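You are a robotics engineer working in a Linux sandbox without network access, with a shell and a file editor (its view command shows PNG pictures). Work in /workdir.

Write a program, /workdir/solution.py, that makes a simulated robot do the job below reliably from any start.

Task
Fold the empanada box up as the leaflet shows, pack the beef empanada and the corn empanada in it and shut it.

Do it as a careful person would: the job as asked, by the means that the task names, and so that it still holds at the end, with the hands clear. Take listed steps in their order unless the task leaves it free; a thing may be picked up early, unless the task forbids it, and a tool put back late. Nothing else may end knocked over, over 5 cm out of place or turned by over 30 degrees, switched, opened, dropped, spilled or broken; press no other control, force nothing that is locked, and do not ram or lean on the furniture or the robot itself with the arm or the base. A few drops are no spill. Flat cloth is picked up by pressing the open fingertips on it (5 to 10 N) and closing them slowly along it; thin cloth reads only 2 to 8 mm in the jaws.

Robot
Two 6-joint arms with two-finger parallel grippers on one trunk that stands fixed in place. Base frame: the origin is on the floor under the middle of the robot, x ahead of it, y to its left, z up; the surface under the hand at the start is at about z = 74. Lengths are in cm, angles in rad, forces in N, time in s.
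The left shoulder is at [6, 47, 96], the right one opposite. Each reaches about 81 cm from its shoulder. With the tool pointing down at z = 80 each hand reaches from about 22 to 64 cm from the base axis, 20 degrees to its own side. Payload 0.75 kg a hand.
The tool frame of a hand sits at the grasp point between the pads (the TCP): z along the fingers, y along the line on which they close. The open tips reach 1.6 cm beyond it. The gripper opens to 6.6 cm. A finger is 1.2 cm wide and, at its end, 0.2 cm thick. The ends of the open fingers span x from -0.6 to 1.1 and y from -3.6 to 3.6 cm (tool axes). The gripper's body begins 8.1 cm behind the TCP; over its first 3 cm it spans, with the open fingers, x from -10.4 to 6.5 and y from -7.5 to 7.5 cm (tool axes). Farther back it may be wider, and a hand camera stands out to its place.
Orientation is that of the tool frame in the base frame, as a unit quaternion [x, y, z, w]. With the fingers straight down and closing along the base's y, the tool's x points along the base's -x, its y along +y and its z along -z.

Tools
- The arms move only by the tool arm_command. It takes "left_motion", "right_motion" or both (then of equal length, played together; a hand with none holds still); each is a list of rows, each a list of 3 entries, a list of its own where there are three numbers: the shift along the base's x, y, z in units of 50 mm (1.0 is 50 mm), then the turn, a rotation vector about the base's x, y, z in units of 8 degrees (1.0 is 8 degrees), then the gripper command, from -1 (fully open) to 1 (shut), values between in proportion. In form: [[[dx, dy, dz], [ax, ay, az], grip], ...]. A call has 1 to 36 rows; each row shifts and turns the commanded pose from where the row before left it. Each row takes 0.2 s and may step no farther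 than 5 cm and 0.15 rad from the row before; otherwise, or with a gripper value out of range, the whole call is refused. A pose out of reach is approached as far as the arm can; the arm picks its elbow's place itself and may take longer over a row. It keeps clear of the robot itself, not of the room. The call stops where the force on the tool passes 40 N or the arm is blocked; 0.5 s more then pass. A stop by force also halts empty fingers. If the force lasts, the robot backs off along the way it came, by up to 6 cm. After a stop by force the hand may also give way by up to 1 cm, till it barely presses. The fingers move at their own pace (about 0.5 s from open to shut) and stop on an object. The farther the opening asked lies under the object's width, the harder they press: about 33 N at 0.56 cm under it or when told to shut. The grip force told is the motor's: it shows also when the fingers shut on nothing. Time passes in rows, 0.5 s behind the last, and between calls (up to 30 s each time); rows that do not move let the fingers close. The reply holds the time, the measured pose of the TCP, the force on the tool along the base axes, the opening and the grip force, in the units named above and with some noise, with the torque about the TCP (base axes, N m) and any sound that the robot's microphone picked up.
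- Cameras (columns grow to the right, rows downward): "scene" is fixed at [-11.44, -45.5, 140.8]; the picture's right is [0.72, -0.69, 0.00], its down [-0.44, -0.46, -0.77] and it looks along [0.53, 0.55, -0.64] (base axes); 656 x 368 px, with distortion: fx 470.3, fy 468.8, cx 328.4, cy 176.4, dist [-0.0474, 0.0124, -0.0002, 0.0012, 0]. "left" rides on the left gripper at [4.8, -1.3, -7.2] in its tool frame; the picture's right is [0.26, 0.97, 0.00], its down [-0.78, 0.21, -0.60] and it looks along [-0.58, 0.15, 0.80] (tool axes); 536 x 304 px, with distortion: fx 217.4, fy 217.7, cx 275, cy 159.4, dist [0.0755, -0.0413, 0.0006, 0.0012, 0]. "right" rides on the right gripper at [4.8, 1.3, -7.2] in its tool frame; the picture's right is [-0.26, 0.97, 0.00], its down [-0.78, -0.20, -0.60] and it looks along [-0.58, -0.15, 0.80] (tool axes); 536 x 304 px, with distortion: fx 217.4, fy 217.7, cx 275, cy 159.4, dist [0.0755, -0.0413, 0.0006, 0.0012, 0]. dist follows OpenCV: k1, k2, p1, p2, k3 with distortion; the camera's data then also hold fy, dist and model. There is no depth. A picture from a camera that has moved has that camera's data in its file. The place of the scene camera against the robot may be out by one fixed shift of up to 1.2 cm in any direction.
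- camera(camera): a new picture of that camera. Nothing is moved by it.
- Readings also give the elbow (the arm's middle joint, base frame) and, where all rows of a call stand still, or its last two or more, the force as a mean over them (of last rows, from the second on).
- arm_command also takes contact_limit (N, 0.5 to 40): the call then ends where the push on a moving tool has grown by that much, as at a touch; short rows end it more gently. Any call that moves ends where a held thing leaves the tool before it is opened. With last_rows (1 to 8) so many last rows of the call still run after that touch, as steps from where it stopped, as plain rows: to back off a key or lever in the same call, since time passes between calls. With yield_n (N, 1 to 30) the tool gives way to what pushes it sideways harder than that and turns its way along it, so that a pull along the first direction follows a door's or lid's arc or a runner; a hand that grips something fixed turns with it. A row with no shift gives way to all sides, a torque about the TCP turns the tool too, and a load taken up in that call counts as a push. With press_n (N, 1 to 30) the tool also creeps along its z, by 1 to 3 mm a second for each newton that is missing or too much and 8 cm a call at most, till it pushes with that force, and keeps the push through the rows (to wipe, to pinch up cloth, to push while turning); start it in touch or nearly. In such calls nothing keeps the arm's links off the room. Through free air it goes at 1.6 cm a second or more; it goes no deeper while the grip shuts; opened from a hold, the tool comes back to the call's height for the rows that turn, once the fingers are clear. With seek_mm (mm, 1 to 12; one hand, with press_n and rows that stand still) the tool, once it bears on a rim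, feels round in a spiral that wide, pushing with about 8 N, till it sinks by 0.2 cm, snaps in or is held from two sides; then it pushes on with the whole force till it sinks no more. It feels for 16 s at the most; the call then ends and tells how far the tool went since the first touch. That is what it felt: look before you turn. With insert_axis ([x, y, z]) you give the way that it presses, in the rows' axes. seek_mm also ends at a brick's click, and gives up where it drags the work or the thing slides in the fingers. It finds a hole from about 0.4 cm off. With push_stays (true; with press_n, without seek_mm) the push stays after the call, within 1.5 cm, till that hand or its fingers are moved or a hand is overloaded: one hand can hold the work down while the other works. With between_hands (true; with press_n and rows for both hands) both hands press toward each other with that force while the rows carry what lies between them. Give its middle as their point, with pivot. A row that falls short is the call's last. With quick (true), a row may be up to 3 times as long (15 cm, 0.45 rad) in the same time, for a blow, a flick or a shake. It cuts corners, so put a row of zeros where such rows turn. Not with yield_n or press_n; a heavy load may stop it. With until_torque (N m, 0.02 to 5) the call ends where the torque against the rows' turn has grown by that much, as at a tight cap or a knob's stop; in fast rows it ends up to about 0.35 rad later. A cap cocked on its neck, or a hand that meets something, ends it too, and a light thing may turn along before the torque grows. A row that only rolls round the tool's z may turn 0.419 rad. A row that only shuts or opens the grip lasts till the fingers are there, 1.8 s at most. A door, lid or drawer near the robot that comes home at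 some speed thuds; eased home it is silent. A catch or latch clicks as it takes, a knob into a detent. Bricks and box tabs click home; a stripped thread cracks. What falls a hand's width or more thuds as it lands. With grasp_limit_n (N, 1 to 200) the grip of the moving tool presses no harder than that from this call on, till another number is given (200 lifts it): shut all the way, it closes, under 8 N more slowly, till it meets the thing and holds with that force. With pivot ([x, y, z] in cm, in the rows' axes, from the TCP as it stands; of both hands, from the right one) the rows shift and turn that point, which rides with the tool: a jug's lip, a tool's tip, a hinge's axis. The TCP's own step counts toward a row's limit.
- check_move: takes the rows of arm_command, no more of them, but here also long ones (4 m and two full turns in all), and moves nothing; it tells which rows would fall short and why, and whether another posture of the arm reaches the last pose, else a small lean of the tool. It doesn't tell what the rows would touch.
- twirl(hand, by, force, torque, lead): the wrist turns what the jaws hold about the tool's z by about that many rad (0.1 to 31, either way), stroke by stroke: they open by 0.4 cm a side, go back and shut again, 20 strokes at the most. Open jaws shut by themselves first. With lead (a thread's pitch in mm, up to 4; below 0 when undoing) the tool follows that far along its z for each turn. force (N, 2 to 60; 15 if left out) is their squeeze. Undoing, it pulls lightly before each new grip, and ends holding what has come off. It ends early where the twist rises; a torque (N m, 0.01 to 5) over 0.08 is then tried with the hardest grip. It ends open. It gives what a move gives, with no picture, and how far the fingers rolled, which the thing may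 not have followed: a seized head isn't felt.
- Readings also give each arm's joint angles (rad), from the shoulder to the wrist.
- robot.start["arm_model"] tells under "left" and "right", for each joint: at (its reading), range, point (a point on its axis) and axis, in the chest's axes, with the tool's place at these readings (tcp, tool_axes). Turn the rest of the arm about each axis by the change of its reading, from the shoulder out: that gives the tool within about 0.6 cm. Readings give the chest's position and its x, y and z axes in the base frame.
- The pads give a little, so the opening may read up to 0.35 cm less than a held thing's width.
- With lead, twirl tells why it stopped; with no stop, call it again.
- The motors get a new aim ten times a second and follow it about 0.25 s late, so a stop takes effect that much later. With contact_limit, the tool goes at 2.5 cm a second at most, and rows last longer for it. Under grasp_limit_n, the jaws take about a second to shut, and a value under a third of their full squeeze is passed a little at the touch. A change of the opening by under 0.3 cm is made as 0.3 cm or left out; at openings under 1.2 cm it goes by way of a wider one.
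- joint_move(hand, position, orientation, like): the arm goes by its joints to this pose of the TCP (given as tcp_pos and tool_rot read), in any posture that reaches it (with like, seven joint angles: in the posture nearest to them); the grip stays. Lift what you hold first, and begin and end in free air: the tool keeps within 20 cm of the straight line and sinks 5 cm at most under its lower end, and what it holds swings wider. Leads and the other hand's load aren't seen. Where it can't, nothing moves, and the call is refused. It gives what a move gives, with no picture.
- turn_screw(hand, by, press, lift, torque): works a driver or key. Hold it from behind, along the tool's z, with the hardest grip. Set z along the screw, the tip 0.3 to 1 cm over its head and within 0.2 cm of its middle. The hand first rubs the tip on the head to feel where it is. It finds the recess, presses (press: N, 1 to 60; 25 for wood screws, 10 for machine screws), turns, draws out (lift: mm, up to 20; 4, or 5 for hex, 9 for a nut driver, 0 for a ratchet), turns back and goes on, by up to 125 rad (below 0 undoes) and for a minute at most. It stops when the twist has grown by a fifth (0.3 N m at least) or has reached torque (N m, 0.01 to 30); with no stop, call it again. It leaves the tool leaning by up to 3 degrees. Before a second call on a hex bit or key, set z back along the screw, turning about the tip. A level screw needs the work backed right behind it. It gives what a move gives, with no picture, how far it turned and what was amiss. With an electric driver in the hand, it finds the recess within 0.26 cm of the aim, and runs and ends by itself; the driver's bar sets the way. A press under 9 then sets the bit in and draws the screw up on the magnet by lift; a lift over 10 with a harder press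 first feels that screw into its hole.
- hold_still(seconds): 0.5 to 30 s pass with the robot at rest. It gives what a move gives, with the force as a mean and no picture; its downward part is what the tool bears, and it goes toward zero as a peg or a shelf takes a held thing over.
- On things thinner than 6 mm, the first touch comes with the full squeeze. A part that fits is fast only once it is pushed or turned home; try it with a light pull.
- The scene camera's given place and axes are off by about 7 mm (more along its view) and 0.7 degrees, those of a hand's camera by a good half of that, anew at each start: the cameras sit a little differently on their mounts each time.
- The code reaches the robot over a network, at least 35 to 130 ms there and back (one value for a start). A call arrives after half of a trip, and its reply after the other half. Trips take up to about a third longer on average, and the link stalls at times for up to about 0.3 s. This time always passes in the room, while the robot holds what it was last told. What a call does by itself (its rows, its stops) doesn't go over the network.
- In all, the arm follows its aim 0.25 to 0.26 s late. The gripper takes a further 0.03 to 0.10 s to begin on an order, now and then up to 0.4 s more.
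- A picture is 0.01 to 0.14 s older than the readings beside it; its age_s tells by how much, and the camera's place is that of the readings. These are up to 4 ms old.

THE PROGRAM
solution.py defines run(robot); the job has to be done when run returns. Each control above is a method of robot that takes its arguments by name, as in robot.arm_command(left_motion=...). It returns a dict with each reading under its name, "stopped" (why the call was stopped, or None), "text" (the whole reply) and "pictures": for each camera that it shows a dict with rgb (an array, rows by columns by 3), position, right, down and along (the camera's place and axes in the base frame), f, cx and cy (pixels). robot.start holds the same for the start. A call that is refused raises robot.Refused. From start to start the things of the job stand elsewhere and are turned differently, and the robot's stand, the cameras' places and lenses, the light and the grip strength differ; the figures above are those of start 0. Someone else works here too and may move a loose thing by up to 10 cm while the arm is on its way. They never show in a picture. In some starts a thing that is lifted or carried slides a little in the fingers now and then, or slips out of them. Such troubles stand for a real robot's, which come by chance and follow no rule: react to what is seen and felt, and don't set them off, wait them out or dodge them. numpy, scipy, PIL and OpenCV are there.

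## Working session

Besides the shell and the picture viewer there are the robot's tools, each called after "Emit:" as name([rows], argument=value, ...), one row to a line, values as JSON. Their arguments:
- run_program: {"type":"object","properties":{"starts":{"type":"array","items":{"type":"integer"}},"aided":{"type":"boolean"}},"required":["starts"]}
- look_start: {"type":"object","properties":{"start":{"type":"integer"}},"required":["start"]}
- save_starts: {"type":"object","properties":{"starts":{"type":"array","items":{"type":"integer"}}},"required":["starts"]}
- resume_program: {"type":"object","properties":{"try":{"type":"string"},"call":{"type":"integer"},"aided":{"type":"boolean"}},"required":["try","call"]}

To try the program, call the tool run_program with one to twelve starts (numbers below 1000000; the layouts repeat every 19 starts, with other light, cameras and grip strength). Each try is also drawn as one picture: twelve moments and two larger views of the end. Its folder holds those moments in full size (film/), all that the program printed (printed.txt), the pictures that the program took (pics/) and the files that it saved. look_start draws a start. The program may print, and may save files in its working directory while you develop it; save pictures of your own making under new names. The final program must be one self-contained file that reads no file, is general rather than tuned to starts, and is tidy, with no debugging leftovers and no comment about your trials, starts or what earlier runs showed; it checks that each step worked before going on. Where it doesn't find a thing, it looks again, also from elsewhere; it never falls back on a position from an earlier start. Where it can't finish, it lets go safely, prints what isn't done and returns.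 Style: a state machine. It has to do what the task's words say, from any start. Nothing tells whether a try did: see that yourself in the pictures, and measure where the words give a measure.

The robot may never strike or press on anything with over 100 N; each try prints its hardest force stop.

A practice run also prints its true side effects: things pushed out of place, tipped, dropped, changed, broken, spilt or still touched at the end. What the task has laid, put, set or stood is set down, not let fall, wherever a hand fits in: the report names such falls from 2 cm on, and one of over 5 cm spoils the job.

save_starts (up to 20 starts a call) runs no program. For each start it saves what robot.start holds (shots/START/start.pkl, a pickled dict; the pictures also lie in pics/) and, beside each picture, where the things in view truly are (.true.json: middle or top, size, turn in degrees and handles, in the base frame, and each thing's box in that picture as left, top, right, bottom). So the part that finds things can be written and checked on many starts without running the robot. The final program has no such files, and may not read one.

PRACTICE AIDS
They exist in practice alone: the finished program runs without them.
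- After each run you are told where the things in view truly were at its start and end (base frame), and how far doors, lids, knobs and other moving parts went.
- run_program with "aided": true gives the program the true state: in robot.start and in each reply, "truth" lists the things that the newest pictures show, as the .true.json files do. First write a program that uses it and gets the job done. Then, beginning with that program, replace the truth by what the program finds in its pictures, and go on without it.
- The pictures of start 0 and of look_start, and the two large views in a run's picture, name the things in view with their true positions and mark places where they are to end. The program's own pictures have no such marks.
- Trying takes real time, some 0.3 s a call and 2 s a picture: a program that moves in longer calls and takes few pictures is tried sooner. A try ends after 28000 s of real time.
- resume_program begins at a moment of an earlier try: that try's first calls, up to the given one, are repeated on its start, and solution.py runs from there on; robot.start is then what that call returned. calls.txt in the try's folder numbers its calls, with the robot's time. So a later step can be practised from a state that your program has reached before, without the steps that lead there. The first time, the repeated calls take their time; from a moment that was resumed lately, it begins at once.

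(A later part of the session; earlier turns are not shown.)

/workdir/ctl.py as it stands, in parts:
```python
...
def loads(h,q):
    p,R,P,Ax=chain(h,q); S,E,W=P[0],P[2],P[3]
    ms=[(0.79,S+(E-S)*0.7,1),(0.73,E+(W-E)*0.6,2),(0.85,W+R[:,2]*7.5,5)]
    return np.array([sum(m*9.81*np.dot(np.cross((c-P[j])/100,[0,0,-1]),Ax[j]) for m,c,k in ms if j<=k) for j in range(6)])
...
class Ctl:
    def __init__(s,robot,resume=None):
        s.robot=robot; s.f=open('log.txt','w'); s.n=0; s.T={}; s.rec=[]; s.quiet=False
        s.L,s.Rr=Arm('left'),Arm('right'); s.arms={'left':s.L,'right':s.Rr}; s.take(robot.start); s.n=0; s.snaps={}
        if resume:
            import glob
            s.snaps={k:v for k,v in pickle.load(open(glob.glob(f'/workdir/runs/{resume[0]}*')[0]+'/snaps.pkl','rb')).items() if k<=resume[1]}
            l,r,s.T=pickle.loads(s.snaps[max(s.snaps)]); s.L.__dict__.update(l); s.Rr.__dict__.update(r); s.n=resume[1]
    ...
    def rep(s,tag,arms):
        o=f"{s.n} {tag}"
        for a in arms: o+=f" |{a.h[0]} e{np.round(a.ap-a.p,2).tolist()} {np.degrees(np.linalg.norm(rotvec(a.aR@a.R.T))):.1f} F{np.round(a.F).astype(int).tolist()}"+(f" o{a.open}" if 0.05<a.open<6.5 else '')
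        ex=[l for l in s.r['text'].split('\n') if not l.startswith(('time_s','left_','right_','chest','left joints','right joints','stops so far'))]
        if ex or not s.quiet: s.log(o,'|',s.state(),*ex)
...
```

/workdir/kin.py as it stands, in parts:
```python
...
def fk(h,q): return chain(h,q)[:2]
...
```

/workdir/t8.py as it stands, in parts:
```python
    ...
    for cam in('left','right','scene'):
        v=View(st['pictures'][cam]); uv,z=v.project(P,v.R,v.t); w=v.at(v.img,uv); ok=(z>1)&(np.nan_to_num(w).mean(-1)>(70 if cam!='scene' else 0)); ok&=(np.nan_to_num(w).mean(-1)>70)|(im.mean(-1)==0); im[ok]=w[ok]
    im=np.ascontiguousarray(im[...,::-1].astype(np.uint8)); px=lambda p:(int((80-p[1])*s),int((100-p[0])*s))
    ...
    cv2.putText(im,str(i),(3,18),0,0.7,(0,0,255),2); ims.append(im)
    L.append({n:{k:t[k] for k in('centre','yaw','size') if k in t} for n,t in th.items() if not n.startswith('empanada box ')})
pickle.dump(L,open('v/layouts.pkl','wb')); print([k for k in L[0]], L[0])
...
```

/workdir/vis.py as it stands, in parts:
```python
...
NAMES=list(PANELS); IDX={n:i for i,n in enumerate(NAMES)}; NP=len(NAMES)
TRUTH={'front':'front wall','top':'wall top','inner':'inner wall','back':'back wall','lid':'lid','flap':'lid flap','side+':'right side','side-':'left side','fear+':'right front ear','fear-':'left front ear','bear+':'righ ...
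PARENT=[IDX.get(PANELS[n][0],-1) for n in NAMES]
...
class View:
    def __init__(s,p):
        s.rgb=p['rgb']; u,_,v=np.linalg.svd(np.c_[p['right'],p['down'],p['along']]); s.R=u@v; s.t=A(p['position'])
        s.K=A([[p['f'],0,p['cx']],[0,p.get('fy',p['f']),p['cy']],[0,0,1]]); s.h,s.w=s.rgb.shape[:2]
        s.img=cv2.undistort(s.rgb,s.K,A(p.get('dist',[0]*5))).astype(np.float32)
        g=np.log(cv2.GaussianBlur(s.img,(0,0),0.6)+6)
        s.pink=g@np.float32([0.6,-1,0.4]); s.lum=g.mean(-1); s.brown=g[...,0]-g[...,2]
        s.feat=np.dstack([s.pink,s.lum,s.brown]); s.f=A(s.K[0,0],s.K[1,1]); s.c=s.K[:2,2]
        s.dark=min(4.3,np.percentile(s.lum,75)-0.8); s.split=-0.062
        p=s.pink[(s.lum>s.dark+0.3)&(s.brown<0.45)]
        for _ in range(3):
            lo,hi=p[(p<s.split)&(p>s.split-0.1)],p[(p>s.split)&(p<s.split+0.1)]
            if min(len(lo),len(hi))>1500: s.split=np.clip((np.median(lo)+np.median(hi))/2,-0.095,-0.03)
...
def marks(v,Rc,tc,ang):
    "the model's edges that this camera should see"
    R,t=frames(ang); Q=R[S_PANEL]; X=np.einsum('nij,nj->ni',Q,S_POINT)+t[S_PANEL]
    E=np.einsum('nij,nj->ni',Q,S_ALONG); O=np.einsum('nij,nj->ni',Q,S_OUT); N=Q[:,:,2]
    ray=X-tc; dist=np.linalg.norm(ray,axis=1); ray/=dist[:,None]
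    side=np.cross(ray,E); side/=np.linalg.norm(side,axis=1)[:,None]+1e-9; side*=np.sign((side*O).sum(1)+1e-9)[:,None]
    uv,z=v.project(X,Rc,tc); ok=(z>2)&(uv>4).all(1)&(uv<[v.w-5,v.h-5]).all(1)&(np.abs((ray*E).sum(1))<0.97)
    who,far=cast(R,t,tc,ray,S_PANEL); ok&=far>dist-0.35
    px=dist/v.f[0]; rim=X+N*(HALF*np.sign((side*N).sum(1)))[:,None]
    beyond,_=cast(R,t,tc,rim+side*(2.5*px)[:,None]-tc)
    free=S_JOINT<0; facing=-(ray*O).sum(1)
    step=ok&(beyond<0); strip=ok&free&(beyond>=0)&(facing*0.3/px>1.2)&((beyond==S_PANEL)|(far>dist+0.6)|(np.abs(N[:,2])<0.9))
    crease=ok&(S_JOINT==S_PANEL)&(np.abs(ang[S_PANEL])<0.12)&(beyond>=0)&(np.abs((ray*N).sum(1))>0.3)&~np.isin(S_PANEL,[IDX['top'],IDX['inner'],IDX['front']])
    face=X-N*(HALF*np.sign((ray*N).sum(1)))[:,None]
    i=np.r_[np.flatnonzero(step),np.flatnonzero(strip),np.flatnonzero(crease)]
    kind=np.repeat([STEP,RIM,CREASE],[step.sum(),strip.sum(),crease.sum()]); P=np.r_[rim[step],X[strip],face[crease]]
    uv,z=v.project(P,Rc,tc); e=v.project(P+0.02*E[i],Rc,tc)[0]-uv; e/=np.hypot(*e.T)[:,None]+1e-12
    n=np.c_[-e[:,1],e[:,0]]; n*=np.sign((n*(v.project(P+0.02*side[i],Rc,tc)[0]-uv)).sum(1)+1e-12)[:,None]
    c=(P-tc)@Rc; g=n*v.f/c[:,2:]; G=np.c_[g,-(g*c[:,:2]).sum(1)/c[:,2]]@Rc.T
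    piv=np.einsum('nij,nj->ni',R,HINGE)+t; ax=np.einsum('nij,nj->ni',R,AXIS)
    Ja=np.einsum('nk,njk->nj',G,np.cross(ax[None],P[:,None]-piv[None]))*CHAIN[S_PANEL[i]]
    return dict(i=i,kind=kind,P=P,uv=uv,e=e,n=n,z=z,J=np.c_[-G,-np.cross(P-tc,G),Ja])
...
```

View /workdir/v/a.png

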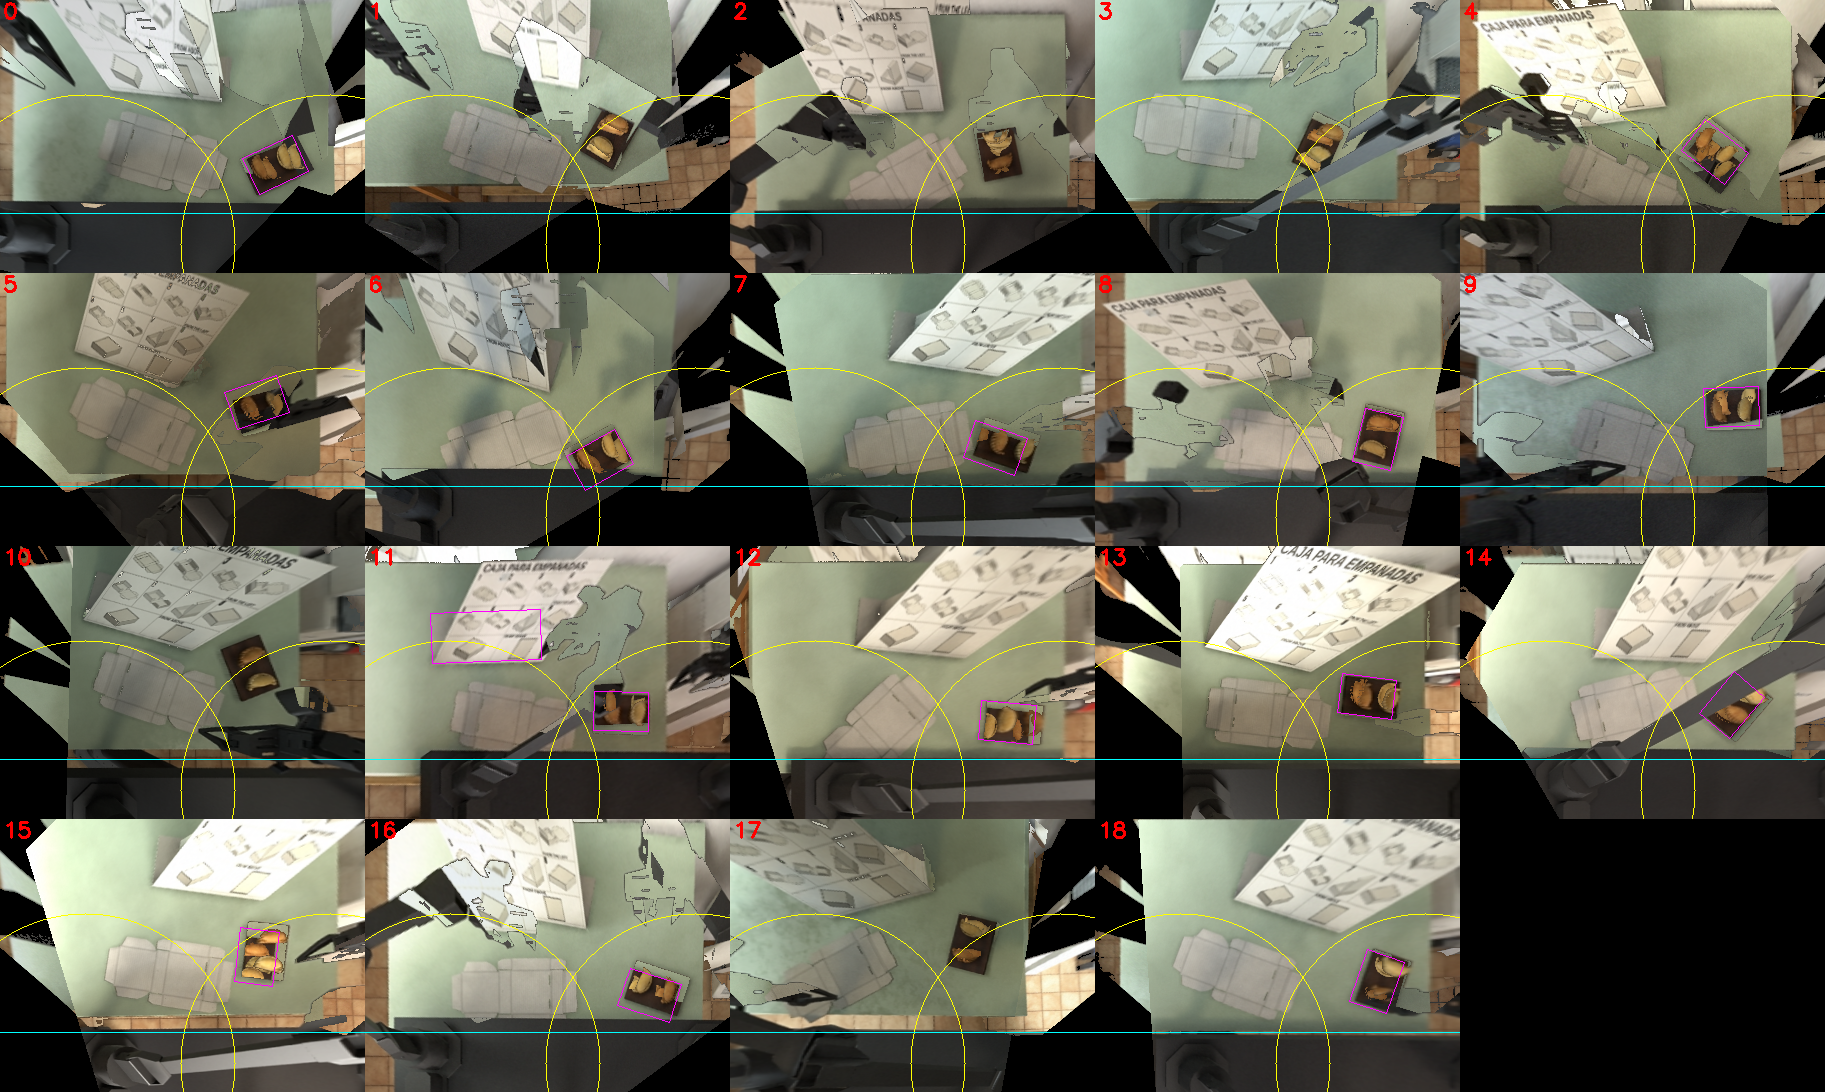

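```bash
mkdir -p /workdir/src && cd /workdir/src && cat > a_geom.py <<'EOF'
import cv2
import numpy as np
from scipy.spatial.transform import Rotation

# ---------------------------------------------------------------- geometry (cm, rad, N)

TABLE = 74.0
rad, deg, norm = np.radians, np.degrees, np.linalg.norm


def vec(*values):
    return np.array(values[0] if len(values) == 1 else values, float)


EX, EY, UP = np.eye(3)
ZERO = np.zeros(3)


def turn(rotvec):
    return Rotation.from_rotvec(rotvec).as_matrix()


def rotvec(matrix):
    return Rotation.from_matrix(matrix).as_rotvec()


def turn_z(angle):
    return turn(np.multiply.outer(angle, UP))


def turn_y(angle):
    return turn(np.multiply.outer(angle, EY))


def wrap(angle):
    return (angle + np.pi) % (2 * np.pi) - np.pi


def unit(v):
    return v / (norm(v, axis=-1, keepdims=True) + 1e-12)


def apply(matrices, vectors):
    return np.einsum('...ij,...j->...i', matrices, vectors)


def tool_axes(along, closing):
    """Tool orientation with the fingers along `along`, closing as near to `closing` as can be."""
    z = unit(vec(along))
    y = unit(closing - z * np.dot(closing, z))
    return np.column_stack([np.cross(y, z), y, z])


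def leaning(toward, degrees):
    """Direction of fingers that point down and, by so many degrees, toward a level direction."""
    return np.sin(rad(degrees)) * unit(vec(toward)) - np.cos(rad(degrees)) * UP


# ---------------------------------------------------------------- the arms

SIGN = {'left': -1.0, 'right': 1.0}
UPPER_ARM, FOREARM, HAND_LENGTH, ELBOW_BEND = 30.586, 30.0, 19.98, 0.1962
JOINT_LOW = vec(-3.0, -1.75, 0.1, -2.9, 0.2, -2.98)
JOINT_HIGH = vec(3.0, 1.19, 3.0, 2.9, 2.15, 2.98)
JOINT_STIFFNESS = vec(50, 265, 227, 78, 37, 10.4)
OPEN = 6.6
TIP = vec(0.35, 0, 1.62)


def finger(side, gap=OPEN):
    """The end of one finger's inner face in the tool frame."""
    return TIP + side * gap / 2 * EY


def shoulder(hand):
    return vec(6.01, -47 * SIGN[hand], 96.0)


def linkage(hand, q):
    """Tool position and orientation, and a point and the direction of each joint's axis."""
    s, base = SIGN[hand], shoulder(hand)
    waist = turn_z(s * q[0])
    elbow = base + waist @ turn_y(q[1] + ELBOW_BEND)[:, 2] * UPPER_ARM
    forearm = waist @ turn_y(q[1] + q[2])
    wrist = elbow + forearm[:, 2] * FOREARM
    rolled = forearm @ turn_z(s * q[3])
    tool = rolled @ turn_y(q[4]) @ turn_z(s * q[5])
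    points = vec(base, base, elbow, wrist, wrist, wrist)
    axes = vec(s * UP, waist[:, 1], waist[:, 1], s * forearm[:, 2], rolled[:, 1], s * tool[:, 2])
    return wrist + tool[:, 2] * HAND_LENGTH, tool, points, axes


def inverse(hand, p, R):
    """Joint angles for tool poses (any number of them); NaN where the wrist is out of reach."""
    s = SIGN[hand]
    w = p - R[..., 2] * HAND_LENGTH - shoulder(hand)
    heading, level = np.arctan2(w[..., 1], w[..., 0]), np.hypot(w[..., 0], w[..., 1])
    span, slope = np.hypot(level, w[..., 2]), np.arctan2(level, w[..., 2])
    with np.errstate(invalid='ignore'):
        upper = slope - np.arccos((UPPER_ARM**2 + span**2 - FOREARM**2) / (2 * UPPER_ARM * span))
        fore = slope + np.arccos((FOREARM**2 + span**2 - UPPER_ARM**2) / (2 * FOREARM * span))
    c, n = np.cos(heading)[..., None], np.sin(heading)[..., None]
    outward, across = c * R[..., 0, :] + n * R[..., 1, :], c * R[..., 1, :] - n * R[..., 0, :]
    c, n = np.cos(fore)[..., None], np.sin(fore)[..., None]
    normal, along = c * outward - n * R[..., 2, :], n * outward + c * R[..., 2, :]
    return np.stack([s * heading, upper - ELBOW_BEND, fore - upper + ELBOW_BEND,
                     s * np.arctan2(across[..., 2], normal[..., 2]),
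                     np.arccos(np.clip(along[..., 2], -1, 1)),
                     s * np.arctan2(along[..., 1], -along[..., 0])], -1)


def joint_margin(q):
    return np.nan_to_num(np.minimum(q - JOINT_LOW, JOINT_HIGH - q), nan=-1).min(-1)


def gravity_torques(hand, q):
    _, tool, points, axes = linkage(hand, q)
    base, elbow, wrist = points[0], points[2], points[3]
    masses = ((0.79, base + 0.7 * (elbow - base), 2), (0.73, elbow + 0.6 * (wrist - elbow), 3),
              (0.85, wrist + 7.5 * tool[:, 2], 6))
    torques = np.zeros(6)
    for mass, centre, n in masses:
        torques[:n] += mass * 0.0981 * (np.cross(centre - points[:n], -UP) * axes[:n]).sum(1)
    return torques


# ---------------------------------------------------------------- the box
# Box frame: origin on the table under the floor's middle, y from the front wall to the lid.
# Panels that come in pairs end in '+' or '-', by the sign of their x.

HALF = 0.15


def both_halves(half):
    return half + [(-x, y) for x, y in half[::-1]]


def blank_panels():
    """Each panel's parent, a point of its hinge, the way out from the hinge, and its flat outline."""
    panels = {
        'floor': (None, (0, 0), (0, 0), both_halves([(8.15, -7.65), (8.15, 7.65)])),
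        'front': ('floor', (0, -7.65), (0, -1), both_halves([(8.15, -12.15), (8.15, -7.65)])),
        'top': ('front', (0, -12.15), (0, -1), both_halves([(7.8, -12.85), (7.8, -12.15)])),
        'inner': ('top', (0, -12.85), (0, -1), both_halves([(7.53, -17.17), (7.8, -12.85)])),
        'back': ('floor', (0, 7.65), (0, 1), both_halves([(8.15, 7.65), (8.15, 12.15)])),
        'lid': ('back', (0, 12.15), (0, 1), both_halves([(7.72, 12.15), (7.72, 26.45)])),
        'flap': ('lid', (0, 26.45), (0, 1), both_halves([(7.12, 26.45), (5.97, 30.03)]))}
    for s, end in ((1, '+'), (-1, '-')):
        pairs = {
            'side': ('floor', (8.15, 0), (1, 0), [(8.15, -7.32), (12.62, -7.32), (12.62, 7.32), (8.15, 7.32)]),
            'front ear': ('side' + end, (10.4, -7.32), (0, -1),
                          [(8.35, -7.32), (8.35, -13.14), (11.4, -13.14), (12.4, -11.3), (12.4, -7.32)]),
            'back ear': ('side' + end, (10.4, 7.32), (0, 1),
                         [(8.35, 7.32), (12.45, 7.32), (12.45, 10.5), (11.4, 12.4), (8.35, 12.4)]),
            'wing': ('lid', (7.72, 20.5), (1, 0), [(7.72, 12.58), (9.45, 13.65), (10.55, 15.15),
                                                   (11.37, 16.75), (11.37, 24.25), (7.72, 25.75)])}
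        for name, (parent, hinge, out, outline) in pairs.items():
            panels[name + end] = (parent, (s * hinge[0], hinge[1]), (s * out[0], out[1]),
                                  [(s * x, y) for x, y in outline[::s]])
    return panels


PANELS = blank_panels()
NAMES = list(PANELS)
INDEX = {name: i for i, name in enumerate(NAMES)}
COUNT = len(NAMES)
PARENT = [INDEX.get(PANELS[name][0], -1) for name in NAMES]
HINGE = vec([[*PANELS[name][1], HALF] for name in NAMES])
OUT = vec([[*PANELS[name][2], 0] for name in NAMES])
AXIS = np.cross(OUT, UP)
OUTLINE = [vec(PANELS[name][3]) for name in NAMES]
WIDTH = vec([((OUTLINE[i] - HINGE[i, :2]) @ OUT[i, :2]).max() for i in range(COUNT)])


def ancestors(i):
    return [i] + ancestors(PARENT[i]) if i > 0 else []


MOVED_BY = np.array([[j in ancestors(i) for j in range(COUNT)] for i in range(COUNT)])


def panel_frames(angles):
    """Each panel's turn and shift from its flat place, in the box frame."""
    R, t = turn(AXIS * angles[:, None]), np.zeros((COUNT, 3))
    for i in range(1, COUNT):
        k = PARENT[i]
        R[i] = R[k] @ R[i]
        t[i] = R[k] @ HINGE[i] + t[k] - R[i] @ HINGE[i]
    return R, t


def beyond_outline(outline, xy):
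    """How far points lie outside a convex, anticlockwise outline (negative inside)."""
    edges = np.roll(outline, -1, 0) - outline
    normals = unit(np.column_stack([edges[:, 1], -edges[:, 0]]))
    return (xy @ normals.T - (outline * normals).sum(1)).max(-1)


def first_panel(frames, eye, rays, skip=None):
    """The first panel that each ray meets (-1 for none), and how far along the ray."""
    nearest, panel = np.full(len(rays), np.inf), np.full(len(rays), -1)
    for i, (R, t) in enumerate(zip(*frames)):
        origin, d = (eye - t) @ R, rays @ R
        s = (HALF - origin[2]) / np.where(np.abs(d[:, 2]) < 1e-9, 1e-9, d[:, 2])
        hit = (s > 0) & (s < nearest) & (beyond_outline(OUTLINE[i], origin[:2] + s[:, None] * d[:, :2]) < 0)
        if skip is not None:
            hit &= skip != i
        nearest[hit], panel[hit] = s[hit], i
    return panel, nearest


def edge_samples(spacing=0.55):
    """Points along all panel edges: panel, hinge there (-1 on a cut edge), place, direction, way out."""
    rows = []
    for i, outline in enumerate(OUTLINE):
        joined = [j for j in range(COUNT) if i == PARENT[j] or j == PARENT[i]]
        for a, b in zip(outline, np.roll(outline, -1, 0)):
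            along, n = unit(b - a), max(1, int(norm(b - a) / spacing))
            out = vec(along[1], -along[0])
            for p in a + np.outer((np.arange(n) + 0.5) / n, b - a):
                hinges = [max(i, j) for j in joined if beyond_outline(OUTLINE[j], p + 0.05 * out) < 0]
                rows.append((i, hinges[0] if hinges else -1, *p, HALF, *along, 0, *out, 0))
    rows = vec(rows)
    return rows[:, 0].astype(int), rows[:, 1].astype(int), rows[:, 2:5], rows[:, 5:8], rows[:, 8:11]


EDGE_PANEL, EDGE_HINGE, EDGE_POINT, EDGE_ALONG, EDGE_OUT = edge_samples()
EOF
cat > b_vision.py <<'EOF'


# ---------------------------------------------------------------- seeing

OUTLINE_EDGE, CUT_EDGE, CREASE = 0, 1, 2


class View:
    """An undistorted picture with its colour features and the camera's given pose."""

    def __init__(self, picture):
        u, _, v = np.linalg.svd(np.column_stack([picture[k] for k in ('right', 'down', 'along')]))
        self.R, self.t = u @ v, vec(picture['position'])
        self.focal = vec(picture['f'], picture.get('fy', picture['f']))
        self.centre = vec(picture['cx'], picture['cy'])
        matrix = np.column_stack([np.diag([*self.focal, 1])[:, :2], [*self.centre, 1]])
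        self.rgb = cv2.undistort(picture['rgb'], matrix, vec(picture.get('dist', [0] * 5))).astype(np.float32)
        self.size = vec(self.rgb.shape[1::-1])
        log = np.log(cv2.GaussianBlur(self.rgb, (0, 0), 0.6) + 6)
        self.pink = log @ np.float32([0.6, -1, 0.4])
        self.light = log.mean(-1)
        self.brown = log[..., 0] - log[..., 2]
        self.features = np.dstack([self.pink, self.light, self.brown])
        self.dark = min(4.3, np.percentile(self.light, 75) - 0.8)
        self.split = self.card_table_split()

    def card_table_split(self):
        """The pinkness halfway between the green table's and the card's."""
        split, pink = -0.062, self.pink[(self.light > self.dark + 0.3) & (self.brown < 0.45)]
        for _ in range(3):
            near = pink[np.abs(pink - split) < 0.1]
            table, card = near[near < split], near[near > split]
            if min(len(table), len(card)) > 1500:
                split = np.clip((np.median(table) + np.median(card)) / 2, -0.095, -0.03)
        return split

    def project(self, points, R, t):
        c = (points - t) @ R
        return self.centre + self.focal * c[..., :2] / np.maximum(c[..., 2:], 0.3), c[..., 2]

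    def rays(self, pixels, R):
        return np.column_stack([(pixels - self.centre) / self.focal, np.ones(len(pixels))]) @ R.T

    def sample(self, image, pixels):
        """Image values at these pixels; NaN outside the picture."""
        grid = np.clip(pixels, -9, 9999).astype(np.float32).reshape(len(pixels), -1, 2)
        values = cv2.remap(image, grid, None, cv2.INTER_LINEAR, borderValue=(np.nan,) * 4)
        return values.reshape(pixels.shape[:-1] + image.shape[2:])

    def edge_geometry(self, points, along, outward, R, t):
        """Pixels and picture normals of edge points, and how they move along these with the point."""
        pixels, depth = self.project(points, R, t)
        tangent = unit(self.project(points + 0.02 * along, R, t)[0] - pixels)
        normal = np.column_stack([-tangent[:, 1], tangent[:, 0]])
        away = self.project(points + 0.02 * outward, R, t)[0] - pixels
        normal *= np.sign((normal * away).sum(1) + 1e-12)[:, None]
        gain = normal * self.focal / depth[:, None]
        gain = np.column_stack([gain, -(gain * (pixels - self.centre) / self.focal).sum(1)]) @ R.T
        return pixels, normal, gain


class Marks:
    """The box's edges that a camera at R, t (box frame) should see, and their derivatives."""

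    def __init__(self, view, R, t, angles):
        frames = panel_frames(angles)
        axes = frames[0][EDGE_PANEL]
        points = apply(axes, EDGE_POINT) + frames[1][EDGE_PANEL]
        along, out, normal = apply(axes, EDGE_ALONG), apply(axes, EDGE_OUT), axes[:, :, 2]
        distance, ray = norm(points - t, axis=1), unit(points - t)
        pixel_size = distance / view.focal[0]
        aside = unit(np.cross(ray, along))
        aside *= np.sign((aside * out).sum(1) + 1e-9)[:, None]
        pixels, depth = view.project(points, R, t)
        _, other = first_panel(frames, t, ray, EDGE_PANEL)
        seen = ((depth > 2) & (pixels > 4).all(1) & (pixels < view.size - 5).all(1)
                & (np.abs((ray * along).sum(1)) < 0.97) & (other > distance - 0.35))
        corner = points + normal * HALF * np.sign((aside * normal).sum(1))[:, None]
        face = points - normal * HALF * np.sign((ray * normal).sum(1))[:, None]
        on_card = first_panel(frames, t, corner + 2.5 * aside * pixel_size[:, None] - t)[0] >= 0
        outline = seen & ~on_card
        cut = (seen & on_card & (EDGE_HINGE < 0) & (-(ray * out).sum(1) * 2 * HALF > 1.2 * pixel_size)
               & (points[:, 2] > 0.6))
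        crease = (seen & on_card & (EDGE_HINGE == EDGE_PANEL) & (np.abs(angles[EDGE_PANEL]) < 0.12)
                  & (np.abs((ray * normal).sum(1)) > 0.3) & ~MOVED_BY[EDGE_PANEL, INDEX['front']])
        chosen = np.concatenate([np.flatnonzero(mask) for mask in (outline, cut, crease)])
        points = np.concatenate([corner[outline], points[cut], face[crease]])
        self.kind = np.repeat([OUTLINE_EDGE, CUT_EDGE, CREASE], [outline.sum(), cut.sum(), crease.sum()])
        self.panel = EDGE_PANEL[chosen]
        self.pixels, self.normal, gain = view.edge_geometry(points, along[chosen], aside[chosen], R, t)
        pivots, hinge_axes = apply(frames[0], HINGE) + frames[1], apply(frames[0], AXIS)
        by_hinge = np.einsum('nk,njk->nj', gain, np.cross(hinge_axes, points[:, None] - pivots))
        self.jacobian = np.column_stack([-gain, -np.cross(points - t, gain), by_hinge * MOVED_BY[self.panel]])
        self.view = view

    def responses(self, reach):
        """How well each mark's kind of edge shows at each offset along its normal, and where it is hidden."""
        view, pad = self.view, 6
        steps = np.arange(-reach - pad, reach + pad + 1)
        tangent = self.normal[:, ::-1] * [1, -1]
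        pixels = (self.pixels[:, None, None] + steps[:, None, None] * self.normal[:, None, None]
                  + vec(-2, 0, 2)[:, None] * tangent[:, None, None])
        values = view.sample(view.features, pixels)
        dark = ~(values[..., 1].min(2) > view.dark)
        pink, light, brown = np.moveaxis(np.nan_to_num(values.mean(2)), -1, 0)

        def at(profile, *offsets):
            return np.mean([profile[:, pad + k:profile.shape[1] - pad + k] for k in offsets], 0)

        def cardlike(pinkness):
            return np.clip((pinkness - view.split) / 0.03 + 0.5, 0, 1)

        outline = ((at(pink, -1, -2) - at(pink, 1, 2)) / 0.05
                   * cardlike(at(pink, -2, -3)) * (1 - cardlike(at(pink, 3, 4))))
        cut = (at(brown, -1, 0, 0, 1) - np.maximum(at(brown, 4), at(brown, -4))) / 0.06
        crease = ((np.minimum(at(light, 4, 5), at(light, -4, -5)) - at(light, -1, 0, 0, 1)) / 0.03
                  * cardlike(at(pink, 0)))
        hidden = at(dark, -5, -3, 3, 5) > 0
        return np.choose(self.kind[:, None], [outline, cut, crease]) * ~hidden, hidden

    def search(self, reach):
        """Find each mark's edge within `reach` pixels; sets its offset and weight."""
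        response, hidden = self.responses(reach + 1)
        steps, middle = np.arange(-reach, reach + 1), response[:, 1:-1]
        peak = (middle >= response[:, :-2]) & (middle > response[:, 2:]) & (middle > 0.6)
        score = peak * (np.minimum(middle, 1.5) * np.exp(-1.4 * (steps / reach)**2) + 0.01 * middle)
        best, n = score.argmax(1), np.arange(len(score))
        a, b, c = (response[n, best + k] for k in range(3))
        self.offset = (steps[best] + 0.5 * (a - c) / np.minimum(a - 2 * b + c, -1e-6)
                       - 0.9 * (self.kind == OUTLINE_EDGE))
        self.weight = (score[n, best] > 0) * np.clip(b / 1.5, 0, 1) * vec(1, 0.7, 0.7)[self.kind]
        self.hidden = hidden[:, reach + 1]


def robust_step(jacobian, offset, weight, scale, prior_information, prior_offset):
    """One robust least-squares step, and the information that the measurements carry."""
    step = np.zeros(jacobian.shape[1])
    for width in (2, 1, 1, 1, 1):
        w = weight / (1 + ((offset - jacobian @ step) / (scale * width))**2) / (2 * scale)**2
        information = jacobian.T @ (jacobian * w[:, None])
        step = np.linalg.solve(information + prior_information,
                               jacobian.T @ (w * offset) - prior_information @ prior_offset)
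    return step, information


def fit_box(view, R, t, angles, covariance, start=None, reaches=(24, 16, 10, 6, 4, 3, 3)):
    """Change of the camera's pose (box frame) and of the hinges that lays the model on the picture."""
    prior = np.linalg.inv(covariance)
    change = np.zeros(len(prior)) if start is None else start.copy()
    for reach in reaches:
        marks = Marks(view, turn(change[3:6]) @ R, t + change[:3], angles + change[6:])
        if len(marks.kind) < 10:
            return None
        marks.search(reach)
        step, information = robust_step(marks.jacobian, marks.offset, marks.weight, max(0.7, reach / 5),
                                        prior, change)
        change += step
    marks.matched = (marks.weight > 0) & (np.abs(marks.offset - marks.jacobian @ step) < 1.8)
    return change, np.linalg.inv(information + prior), marks


def fit_mount(view, R, t):
    """Shift and turn of a hand camera from its given pose R, t (tool frame), from the open fingertips."""
    corners = vec([-0.49, 3.35, 0.07], [-0.08, 3.28, 1.67], [0.91, 3.3, 1.67], [1.48, 3.3, 0.07])
    shares = np.linspace(0.15, 0.85, 6)[:, None]
    points = np.concatenate([a + (b - a) * shares for a, b in zip(corners, corners[1:])])
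    along = np.repeat(np.diff(corners, axis=0), len(shares), 0)
    outward = np.cross(along, EY)
    points, along, outward = (np.concatenate([v, v * [1, -1, 1]]) for v in (points, along, outward))
    prior, change, grey = np.diag(vec([0.3] * 3 + [0.004] * 3)**-2), np.zeros(6), view.rgb.mean(-1)
    for reach in (22, 14, 8, 4, 3):
        pixels, normal, gain = view.edge_geometry(points, along, outward, turn(change[3:]) @ R, t + change[:3])
        steps = np.arange(-reach - 2, reach + 3)
        profile = np.nan_to_num(view.sample(grey, pixels[:, None] + steps[:, None] * normal[:, None]))
        rise = (profile[:, 3:-1] - profile[:, 1:-3]) * (profile[:, 4:] + 8 > 1.35 * (profile[:, :-4] + 8))
        rise *= profile[:, :-4] < 95
        best, n = np.clip(rise.argmax(1), 1, 2 * reach - 1), np.arange(len(rise))
        a, b, c = (rise[n, best + k] for k in (-1, 0, 1))
        offset = best - reach + np.clip(0.5 * (a - c) / np.minimum(a - 2 * b + c, -1e-6), -1, 1)
        jacobian = np.column_stack([-gain, -np.cross(points - t - change[:3], gain)])
        step, information = robust_step(jacobian, offset, (b > 12) * 1.0, max(0.6, reach / 5), prior, change)
        change += step
    matched = (b > 12) & (np.abs(offset - jacobian @ step) < 1.2)
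    return (change, np.linalg.inv(information + prior)) if matched.sum() >= 28 else None


class Belief:
    """A Kalman filter over the arms' and cameras' errors, the box's pose and its hinge angles."""

    ARM = {'left': 0, 'right': 22}
    OFFSETS, SAG, BASE, MOUNT = np.arange(6), np.arange(6, 10), np.arange(10, 16), np.arange(16, 22)
    SCENE, BOX, HINGES = np.arange(44, 50), np.arange(50, 56), np.arange(56, 56 + COUNT)
    PICTURE_NOISE = np.diag(vec([0.08] * 3 + [0.004] * 3 + [0.002] * COUNT)**2)

    def __init__(self):
        arm = ([0.02] * 3 + [0.06] * 3 + [0.001, 0.002, 0.015, 0.015]
               + [0.4] * 3 + [0.008] * 3 + [0.3] * 3 + [0.004] * 3)
        self.spread = np.diag(vec(2 * arm + [0.9] * 3 + [0.009] * 3 + [1e-3] * (6 + COUNT))**2)
        self.mean = np.zeros(len(self.spread))
        self.mean[self.BOX[2]] = TABLE

    @property
    def angles(self):
        return self.mean[self.HINGES]

    def angle(self, name):
        return deg(self.angles[INDEX[name]])

    def box(self, state=None):
        """The box frame's origin and axes."""
        x, y, z, roll, pitch, yaw = (self.mean if state is None else state)[self.BOX]
        return vec(x, y, z), turn_z(yaw) @ turn(vec(roll, pitch, 0))

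    def reset(self, indices, mean, deviation):
        self.mean[indices] = mean
        self.spread[indices, :] = self.spread[:, indices] = 0
        self.spread[indices, indices] = np.square(deviation)

    def expect_box(self, x, y, yaw, shift, twist):
        self.reset(self.BOX, [x, y, TABLE, 0, 0, yaw], [shift, shift, 0.01, 0.002, 0.002, twist])

    def loosen_box(self, shift, twist):
        self.expect_box(*self.mean[self.BOX[[0, 1, 5]]], shift, twist)

    def expect_angle(self, name, degrees, deviation):
        self.reset(self.HINGES[[INDEX[name]]], rad(degrees), rad(deviation))

    def joint_errors(self, hand, q, state):
        sag = np.concatenate([[0], state[self.ARM[hand] + self.SAG], [0]])
        return state[self.ARM[hand] + self.OFFSETS] + sag * gravity_torques(hand, q)

    def tool(self, hand, q, state=None):
        """Where the tool truly is at these joint readings."""
        state = self.mean if state is None else state
        base = state[self.ARM[hand] + self.BASE]
        p, R = linkage(hand, q + self.joint_errors(hand, q, state))[:2]
        return shoulder(hand) + base[:3] + turn(base[3:]) @ (p - shoulder(hand)), turn(base[3:]) @ R

    def joints(self, hand, p, R, sag=True):
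        """The joint readings that truly put the tool there."""
        base = self.mean[self.ARM[hand] + self.BASE]
        q = inverse(hand, shoulder(hand) + (p - shoulder(hand) - base[:3]) @ turn(base[3:]), turn(-base[3:]) @ R)
        if sag and np.isfinite(q).all():
            return q - self.joint_errors(hand, q, self.mean)
        return q - self.mean[self.ARM[hand] + self.OFFSETS]

    def camera(self, view, state=None):
        """The true axes and place of the camera that took this view."""
        state = self.mean if state is None else state
        if view.camera == 'scene':
            return turn(state[self.SCENE[3:]]) @ view.R, view.t + state[self.SCENE[:3]]
        p, R = self.tool(view.camera, view.joints, state)
        mount = state[self.ARM[view.camera] + self.MOUNT]
        return R @ turn(mount[3:]) @ view.mount[0], p + R @ (view.mount[1] + mount[:3])

    def camera_on_box(self, view, state=None):
        (R, t), (origin, axes) = self.camera(view, state), self.box(state)
        return axes.T @ R, (t - origin) @ axes

    def prediction(self, view):
        """The camera's pose in the box frame, and the derivatives and covariance of it and the hinges."""
        R, t = self.camera_on_box(view)
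        jacobian = np.zeros((6 + COUNT, len(self.mean)))
        jacobian[6:, self.HINGES] = np.eye(COUNT)
        own = self.SCENE if view.camera == 'scene' else self.ARM[view.camera] + np.arange(22)
        for k in (*own, *self.BOX):
            state = self.mean.copy()
            state[k] += 1e-5
            R2, t2 = self.camera_on_box(view, state)
            jacobian[:6, k] = np.concatenate([t2 - t, rotvec(R2 @ R.T)]) / 1e-5
        return R, t, jacobian, jacobian @ self.spread @ jacobian.T + self.PICTURE_NOISE

    def absorb(self, jacobian, before, change, after):
        """Take in a fit that moved a prediction by `change` and narrowed it from `before` to `after`."""
        gain = self.spread @ jacobian.T @ np.linalg.inv(before)
        self.mean = self.mean + gain @ change
        spread = self.spread - gain @ (before - after) @ gain.T
        self.spread = (spread + spread.T) / 2

    def calibrate_mount(self, view):
        fit = fit_mount(view, *view.mount)
        if fit is not None:
            indices = self.ARM[view.camera] + self.MOUNT
            self.mean[indices] = fit[0]
            self.spread[np.ix_(indices, indices)] = fit[1]
        return fit is not None
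EOF
cat > c_motion.py <<'EOF'


# ---------------------------------------------------------------- moving

class Trouble(Exception):
    """A step did not go as it should."""


class Path:
    """True tool poses, one per row, each with a jaw gap and the force that the tool is to exert."""

    def __init__(self, arm, origin=ZERO, axes=np.eye(3)):
        self.arm, self.origin, self.axes, self.keys = arm, origin, axes, []
        p, R = arm.aim()
        self.p, self.R = (p - origin) @ axes, axes.T @ R
        self.gap, self.push, self.pivot = arm.gap, arm.push @ axes, arm.pivot

    def put(self, point, R, pivot=None, gap=None, push=None):
        """One row that puts `pivot` (tool frame), where the push acts, at `point`."""
        self.pivot = self.pivot if pivot is None else pivot
        self.gap = self.gap if gap is None else gap
        self.push = self.push if push is None else vec(push)
        self.p, self.R = point - R @ self.pivot, R
        self.keys.append((self.origin + self.axes @ self.p, self.axes @ R, self.gap,
                          self.axes @ self.push, self.pivot))
        return self

    def to(self, point=None, R=None, pivot=None, gap=None, push=None, step=2.5, twist=0.1, rows=1):
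        """A straight line of the pivot, with an even turn and an even change of the push."""
        pivot = self.pivot if pivot is None else pivot
        start, axes, force = self.p + self.R @ pivot, self.R, self.push
        shift = ZERO if point is None else point - start
        rotation = ZERO if R is None else rotvec(R @ axes.T)
        more = ZERO if push is None else vec(push) - force
        rows = int(np.ceil(max(rows, norm(shift) / step, norm(rotation) / twist)))
        for share in np.arange(1, rows + 1) / rows:
            self.put(start + share * shift, turn(share * rotation) @ axes, pivot, gap, force + share * more)
        return self

    def by(self, shift, **options):
        return self.to(self.p + self.R @ self.pivot + shift, **options)


class Arm:
    """Turns true poses into rows, making up for the joints' friction, sag and softness."""

    def __init__(self, hand, belief):
        self.hand, self.belief = hand, belief
        self.gap, self.push, self.pivot = OPEN, ZERO, TIP

    def read(self, reply):
        self.read_p = vec(reply[self.hand + '_tcp_pos'])
        self.read_R = Rotation.from_quat(reply[self.hand + '_tool_rot']).as_matrix()
        self.q = inverse(self.hand, self.read_p, self.read_R)
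        listed = np.delete(vec(reply[self.hand + '_joint angles']), 2)
        if not np.abs(self.q - listed).max() < 0.02:
            self.q = listed
        self.opening = reply[self.hand + '_opening']

    def pose(self):
        return self.belief.tool(self.hand, self.q)

    def point(self, pivot=TIP):
        p, R = self.pose()
        return p + R @ pivot

    def aim(self):
        return self.belief.tool(self.hand, self.aim_q)

    def lag(self, q):
        """How far the joints sag, and how far friction holds them back."""
        weight = gravity_torques(self.hand, q)
        return (-weight * vec(0, 0.0029, 0.0024, 0.013, 0.027, 0),
                vec(0.0045, 0.003 + 0.0013 * abs(weight[1]), 0.0075, 0.0025, 0.0018, 0.004))

    def settle(self, commanded=None):
        """Aim at where the arm now is; `commanded` is the pose that the robot holds, if that has changed."""
        self.commanded = self.commanded if commanded is None else commanded
        self.aim_q, self.push = self.q, ZERO
        sag, band = self.lag(self.q)
        lead = np.nan_to_num(inverse(self.hand, *self.commanded) - self.q) - sag
        self.friction = np.clip(lead / band, -1, 1)
        self.rest = lead - band * self.friction

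    def row(self, p, R, gap, push, pivot):
        """Shift and turn of the commanded pose that bring the tool to this true pose with this push."""
        q = self.belief.joints(self.hand, p, R)
        moved = q - self.aim_q
        self.friction = np.clip(self.friction + moved / 0.001, -1, 1)
        self.rest = self.rest * np.exp(-np.abs(moved) / 0.02)
        sag, band = self.lag(q)
        p, R, points, axes = linkage(self.hand, q)
        torques = np.cross(axes, p + R @ pivot - points) @ push / 100
        p, R = linkage(self.hand, q + sag + band * self.friction + self.rest + torques / JOINT_STIFFNESS)[:2]
        shift, rotation = p - self.commanded[0], rotvec(R @ self.commanded[1].T)
        self.commanded, self.aim_q, self.gap, self.push, self.pivot = (p, R), q, gap, push, pivot
        return shift, rotation, 1 - 2 * gap / OPEN


class Rig:
    """The robot's two arms and three cameras."""

    def __init__(self, robot):
        self.robot, self.belief = robot, Belief()
        self.arms = {hand: Arm(hand, self.belief) for hand in SIGN}
        self.left, self.right = self.arms['left'], self.arms['right']
        self.read(robot.start)
        for arm in self.arms.values():
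            arm.settle((arm.read_p, arm.read_R))

    def read(self, reply):
        self.reply = reply
        for arm in self.arms.values():
            arm.read(reply)

    def view(self, camera, picture=None):
        view = View(picture or self.robot.camera(camera=camera)['pictures'][camera])
        view.camera = camera
        if camera in self.arms:
            arm = self.arms[camera]
            view.joints, view.mount = arm.q, (arm.read_R.T @ view.R, (view.t - arm.read_p) @ arm.read_R)
        return view

    def path(self, arm):
        """A new path for this arm, in the box frame."""
        origin, axes = self.belief.box()
        return Path(arm, vec(*origin[:2], TABLE), turn_z(self.belief.mean[Belief.BOX[5]]))

    def play(self, *paths, **options):
        """Play paths together; raises Trouble where one is out of reach or is cut short."""
        length = max(len(path.keys) for path in paths)
        for path in paths:
            path.keys += path.keys[-1:] * (length - len(path.keys))
            q = self.belief.joints(path.arm.hand, *(vec([key[k] for key in path.keys]) for k in (0, 1)), sag=False)
            if joint_margin(q).min() < -0.03:
                raise Trouble(f'out of the {path.arm.hand} arm\'s reach')
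        rows = {path.arm.hand + '_motion': [] for path in paths}
        for keys in zip(*(path.keys for path in paths)):
            steps = [path.arm.row(*key) for path, key in zip(paths, keys)]
            parts = 1 + int(max(max(norm(shift) / 4.8, norm(rotation) / 0.143) for shift, rotation, _ in steps))
            for motion, (shift, rotation, grip) in zip(rows.values(), steps):
                motion += [[(shift / 5 / parts).tolist(), (deg(rotation) / 8 / parts).tolist(), float(grip)]] * parts
        for first in range(0, len(motion), 36):
            self.read(self.robot.arm_command(**{k: v[first:first + 36] for k, v in rows.items()}, **options))
            if self.reply['stopped'] or 'out of reach' in self.reply['text']:
                for arm in self.arms.values() if self.reply['stopped'] else [path.arm for path in paths]:
                    arm.settle((arm.read_p, arm.read_R))
                raise Trouble(self.reply['stopped'] or 'a move fell short')

    def jump(self, arm, q):
        """A move by the joints through free air, which also fixes the commanded pose."""
        p, R = linkage(arm.hand, q)[:2]
        self.read(self.robot.joint_move(hand=arm.hand, position=p.tolist(), like=np.insert(q, 2, 0).tolist(),
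                                        orientation=Rotation.from_matrix(R).as_quat().tolist()))
        arm.settle((p, R))
EOF
cd /workdir && cat > devtools.py <<'EOF'
"development only: logging, snapshots, truth"
import sys,os,glob,pickle,types,time,re
def load(parts=None):
    m=types.ModuleType('sol'); sys.modules['sol']=m
    for f in sorted(glob.glob('/workdir/src/[a-y]_*.py')): exec(compile(open(f).read(),f,'exec'),m.__dict__)
    return m
S=load(); globals().update({k:v for k,v in S.__dict__.items() if not k.startswith('__')})
TN={'front':'front wall','top':'wall top','inner':'inner wall','back':'back wall','lid':'lid','flap':'lid flap','side+':'right side','side-':'left side','front ear+':'right front ear','front ear-':'left front ear','back ear+':'right back ear','back ear-':'left back ear','wing+':'right lid wing','wing-':'left lid wing'}
SH={'front':'F','top':'T','inner':'I','back':'B','lid':'L','flap':'Fl','side+':'S+','side-':'S-','front ear+':'Ef+','front ear-':'Ef-','back ear+':'Eb+','back ear-':'Eb-','wing+':'W+','wing-':'W-'}
r1=lambda x,n=1:np.round(np.asarray(x,float),n).tolist()
class Spy:
    "wraps the robot: counts calls, keeps the newest truth, logs"
    def __init__(s,robot,n=0): s._r=robot; s.n=n; s.start=robot.start; s.Refused=robot.Refused; s.T={}; s.f=open('log.txt','w'); s.note(robot.start); s.tag=''; s.t=0
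    def note(s,r):
        s.fresh={t['name']:t for t in r.get('truth',[]) or []}; s.T.update(s.fresh); s.t=r.get('time_s',getattr(s,'t',0))
    def log(s,*a): print(*a,file=s.f,flush=True)
    def ang(s,n): return s.T.get('empanada box '+TN[n],{}).get('now',0)
    def pose(s): b=s.T['empanada box']; return b['centre'][0],b['centre'][1],rad(b['yaw'])
    def state(s,names=None):
        b=s.fresh.get('empanada box'); o=f"box {r1(b['centre'][:2])} z{b['centre'][2]-74.15:.1f} y{b['yaw']:.0f}"+(f" t{b['tilt']}" if b['tilt'] else '') if b else 'box?'
        last=getattr(s,'last',{}); now={n:round(s.fresh['empanada box '+t]['now']) for n,t in TN.items() if 'empanada box '+t in s.fresh}
        s.last={**last,**now}; return o+' '+' '.join(f'{SH[n]}={a}' for n,a in now.items() if a!=last.get(n,0))
    def __getattr__(s,k):
        def call(**kw):
            r=getattr(s._r,k)(**kw); s.n+=1; s.note(r); return r
        return call
def sheet(ims,cols,path='/workdir/v/a.png'):
    h,w=ims[0].shape[:2]; ims=[cv2.resize(i,(w,h)) for i in ims]
    while len(ims)%cols: ims.append(np.zeros_like(ims[0]))
    cv2.imwrite(path,np.vstack([np.hstack(ims[i:i+cols]) for i in range(0,len(ims),cols)]))
def draw(view,m,sc=1):
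    im=cv2.resize(view.rgb[...,::-1].astype(np.uint8),None,fx=sc,fy=sc,interpolation=cv2.INTER_CUBIC)
    if m is not None:
        for uv,k,ok,h in zip(m.pixels,m.kind,m.matched,m.hidden):
            if ok or not h: cv2.circle(im,tuple(np.round((uv+0.5)*sc-0.5).astype(int).tolist()),1,[(0,255,0),(255,255,0),(255,0,255)][k] if ok else (0,0,255),-1)
    return im
class DevRig(Rig):
    def __init__(s,robot,resume=None):
        s.spy=Spy(robot,resume[1] if resume else 0); super().__init__(s.spy); s.snaps={}; s.log=s.spy.log; s.rec=[]
        if resume:
            s.snaps={k:v for k,v in pickle.load(open(glob.glob(f'/workdir/runs/{resume[0]}_*')[0]+'/snaps.pkl','rb')).items() if k<=resume[1]}
            s.belief,s.arms,s.spy.T,s.mem=pickle.loads(s.snaps[max(s.snaps)]); s.left,s.right=s.arms['left'],s.arms['right']; s.read(robot.start)
        else: s.mem={}
    def snap(s): s.snaps[s.spy.n]=pickle.dumps((s.belief,s.arms,s.spy.T,s.mem)); pickle.dump(s.snaps,open('snaps.pkl','wb'))
    def play(s,*paths,tag='',**kw):
        err=None
        try: super().play(*paths,**kw)
        except Trouble as e: err=e
        o=f'{s.spy.n} {tag or sys._getframe(1).f_code.co_name}'
        for p in paths:
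            a=p.arm; P,R=a.pose(); P2,R2=a.aim(); e=(P+R@a.pivot-P2-R2@a.pivot)@p.axes
            o+=f" |{a.hand[0]} e{r1(e,2)} {deg(norm(rotvec(R@R2.T))):.1f} F{r1(vec(s.reply[a.hand+'_ft_force'])@p.axes,0)}".replace('.0,',',').replace('.0]',']').replace(', ',',')+(f" o{a.opening}/{s.reply[a.hand+'_finger_force']:.0f}" if a.opening<6.5 and a.opening>0.03 else '')
        ex=[l for l in s.reply['text'].split('\n') if l and not l.startswith(('time_s','left_','right_','chest','left joints','right joints','stops so far'))]
        s.log(o,'|',s.spy.state(),*ex,*([f'TROUBLE {err}'] if err else [])); s.snap()
        if err: raise err
    def jump(s,*a): super().jump(*a); s.snap()
    def view(s,camera,picture=None):
        if picture is None:
            picture=s.robot.camera(camera=camera)['pictures'][camera]
        v=super().view(camera,picture); v.n=s.spy.n
        pickle.dump(dict(pic=picture,camera=camera,joints=getattr(v,'joints',None),mount=getattr(v,'mount',None),belief=s.belief,truth=s.spy.fresh,T=s.spy.T),open(f'v{v.n:03d}_{camera}.pkl','wb'))
        cv2.imwrite(f'p{v.n:03d}_{camera}.png',picture['rgb'][:,:,::-1]); s.snap(); return v
    def aided_angles(s,dev=3):
        for n in TN: s.belief.expect_angle(n,s.spy.ang(n),dev if abs(s.spy.ang(n))>1.5 else 0.5)
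    def peek(s,camera,absorb=True,aided=True):
        v=s.view(camera); b=s.belief
        if aided: s.aided_angles()
        R,t,J,C=b.prediction(v); f=fit_box(v,R,t,b.angles,C)
        if f is None: s.log(v.n,'no fit'); return
        m=f[2]; cv2.imwrite(f'p{v.n:03d}_{camera}.png',draw(v,m)); q=m.matched.sum()/max(1,(~m.hidden).sum())
        if absorb and q>0.5: b.absorb(J,C,f[0],f[1])
        s.log(v.n,'look',camera,f'{m.matched.sum()}/{(~m.hidden).sum()} d',r1(f[0][:3],2),r1(deg(f[0][3:6])),'sd',r1(np.sqrt(np.diag(f[1]))[:3],2),'box',r1(b.mean[b.BOX[:2]]),f'{deg(b.mean[b.BOX[5]]):.1f}','|',s.spy.state(),'|',' '.join(f'{SH[n]}~{b.angle(n):.0f}' for n in TN if abs(b.angle(n)-s.spy.ang(n))>3)); s.snap(); return f
EOF
python3 -c "
from devtools import *
import kin
q=vec(.9,.3,1.2,.4,1.5,.9)
for h in SIGN:
    p,R=linkage(h,q)[:2]; print(np.abs(p-kin.fk(h,q)[0]).max(),inverse(h,p,R))
print(WIDTH)
for i in (7,15):
  st=pickle.load(open(f'shots/{i}/start.pkl','rb'))
  class Rb: start=st
  g=Rig(Rb)
  for h in SIGN: v=g.view(h,st['pictures'][h]); print(g.belief.calibrate_mount(v),r1(g.belief.mean[Belief.ARM[h]+Belief.MOUNT],3))
for i,l in enumerate(pickle.load(open('v/layouts.pkl','rb'))): print(i,l['empanada box']['centre'][:2],l['empanada box']['yaw'],end=' | ')
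"
```

```text
1.4210854715202004e-14 [0.9 0.3 1.2 0.4 1.5 0.9]
1.4210854715202004e-14 [0.9 0.3 1.2 0.4 1.5 0.9]
[ 0.    4.5   0.7   4.32  4.5  14.3   3.58  4.47  5.82  5.08  3.65  4.47
  5.82  5.08  3.65]
True [0.053, -0.333, 0.273, 0.001, 0.0, -0.001]
True [0.123, -0.431, -0.133, 0.001, 0.0, 0.001]
True [-0.315, -0.101, -0.123, 0.002, -0.001, -0.003]
True [0.137, -0.005, 0.184, -0.0, 0.0, 0.001]
0 [41.8, 21.8] 164.0 | 1 [42.9, 31.8] 161.0 | 2 [31.7, 5.4] 29.0 | 3 [48.4, 34.2] -9.0 | 4 [29.1, 23.6] 155.0 | 5 [40.1, 23.6] -24.0 | 6 [29.7, 29.9] -161.0 | 7 [35.9, 8.4] 9.0 | 8 [32.3, 15.6] 173.0 | 9 [37.9, 21.7] 163.0 | 10 [47.5, 27.0] 161.0 | 11 [34.3, 28.8] 170.0 | 12 [33.5, 20.2] 43.0 | 13 [36.5, 21.0] 174.0 | 14 [37.1, 20.4] -166.0 | 15 [38.0, 11.0] -9.0 | 16 [30.7, 17.9] 1.0 | 17 [41.2, 36.6] 28.0 | 18 [38.2, 20.7] -20.0 | 
```

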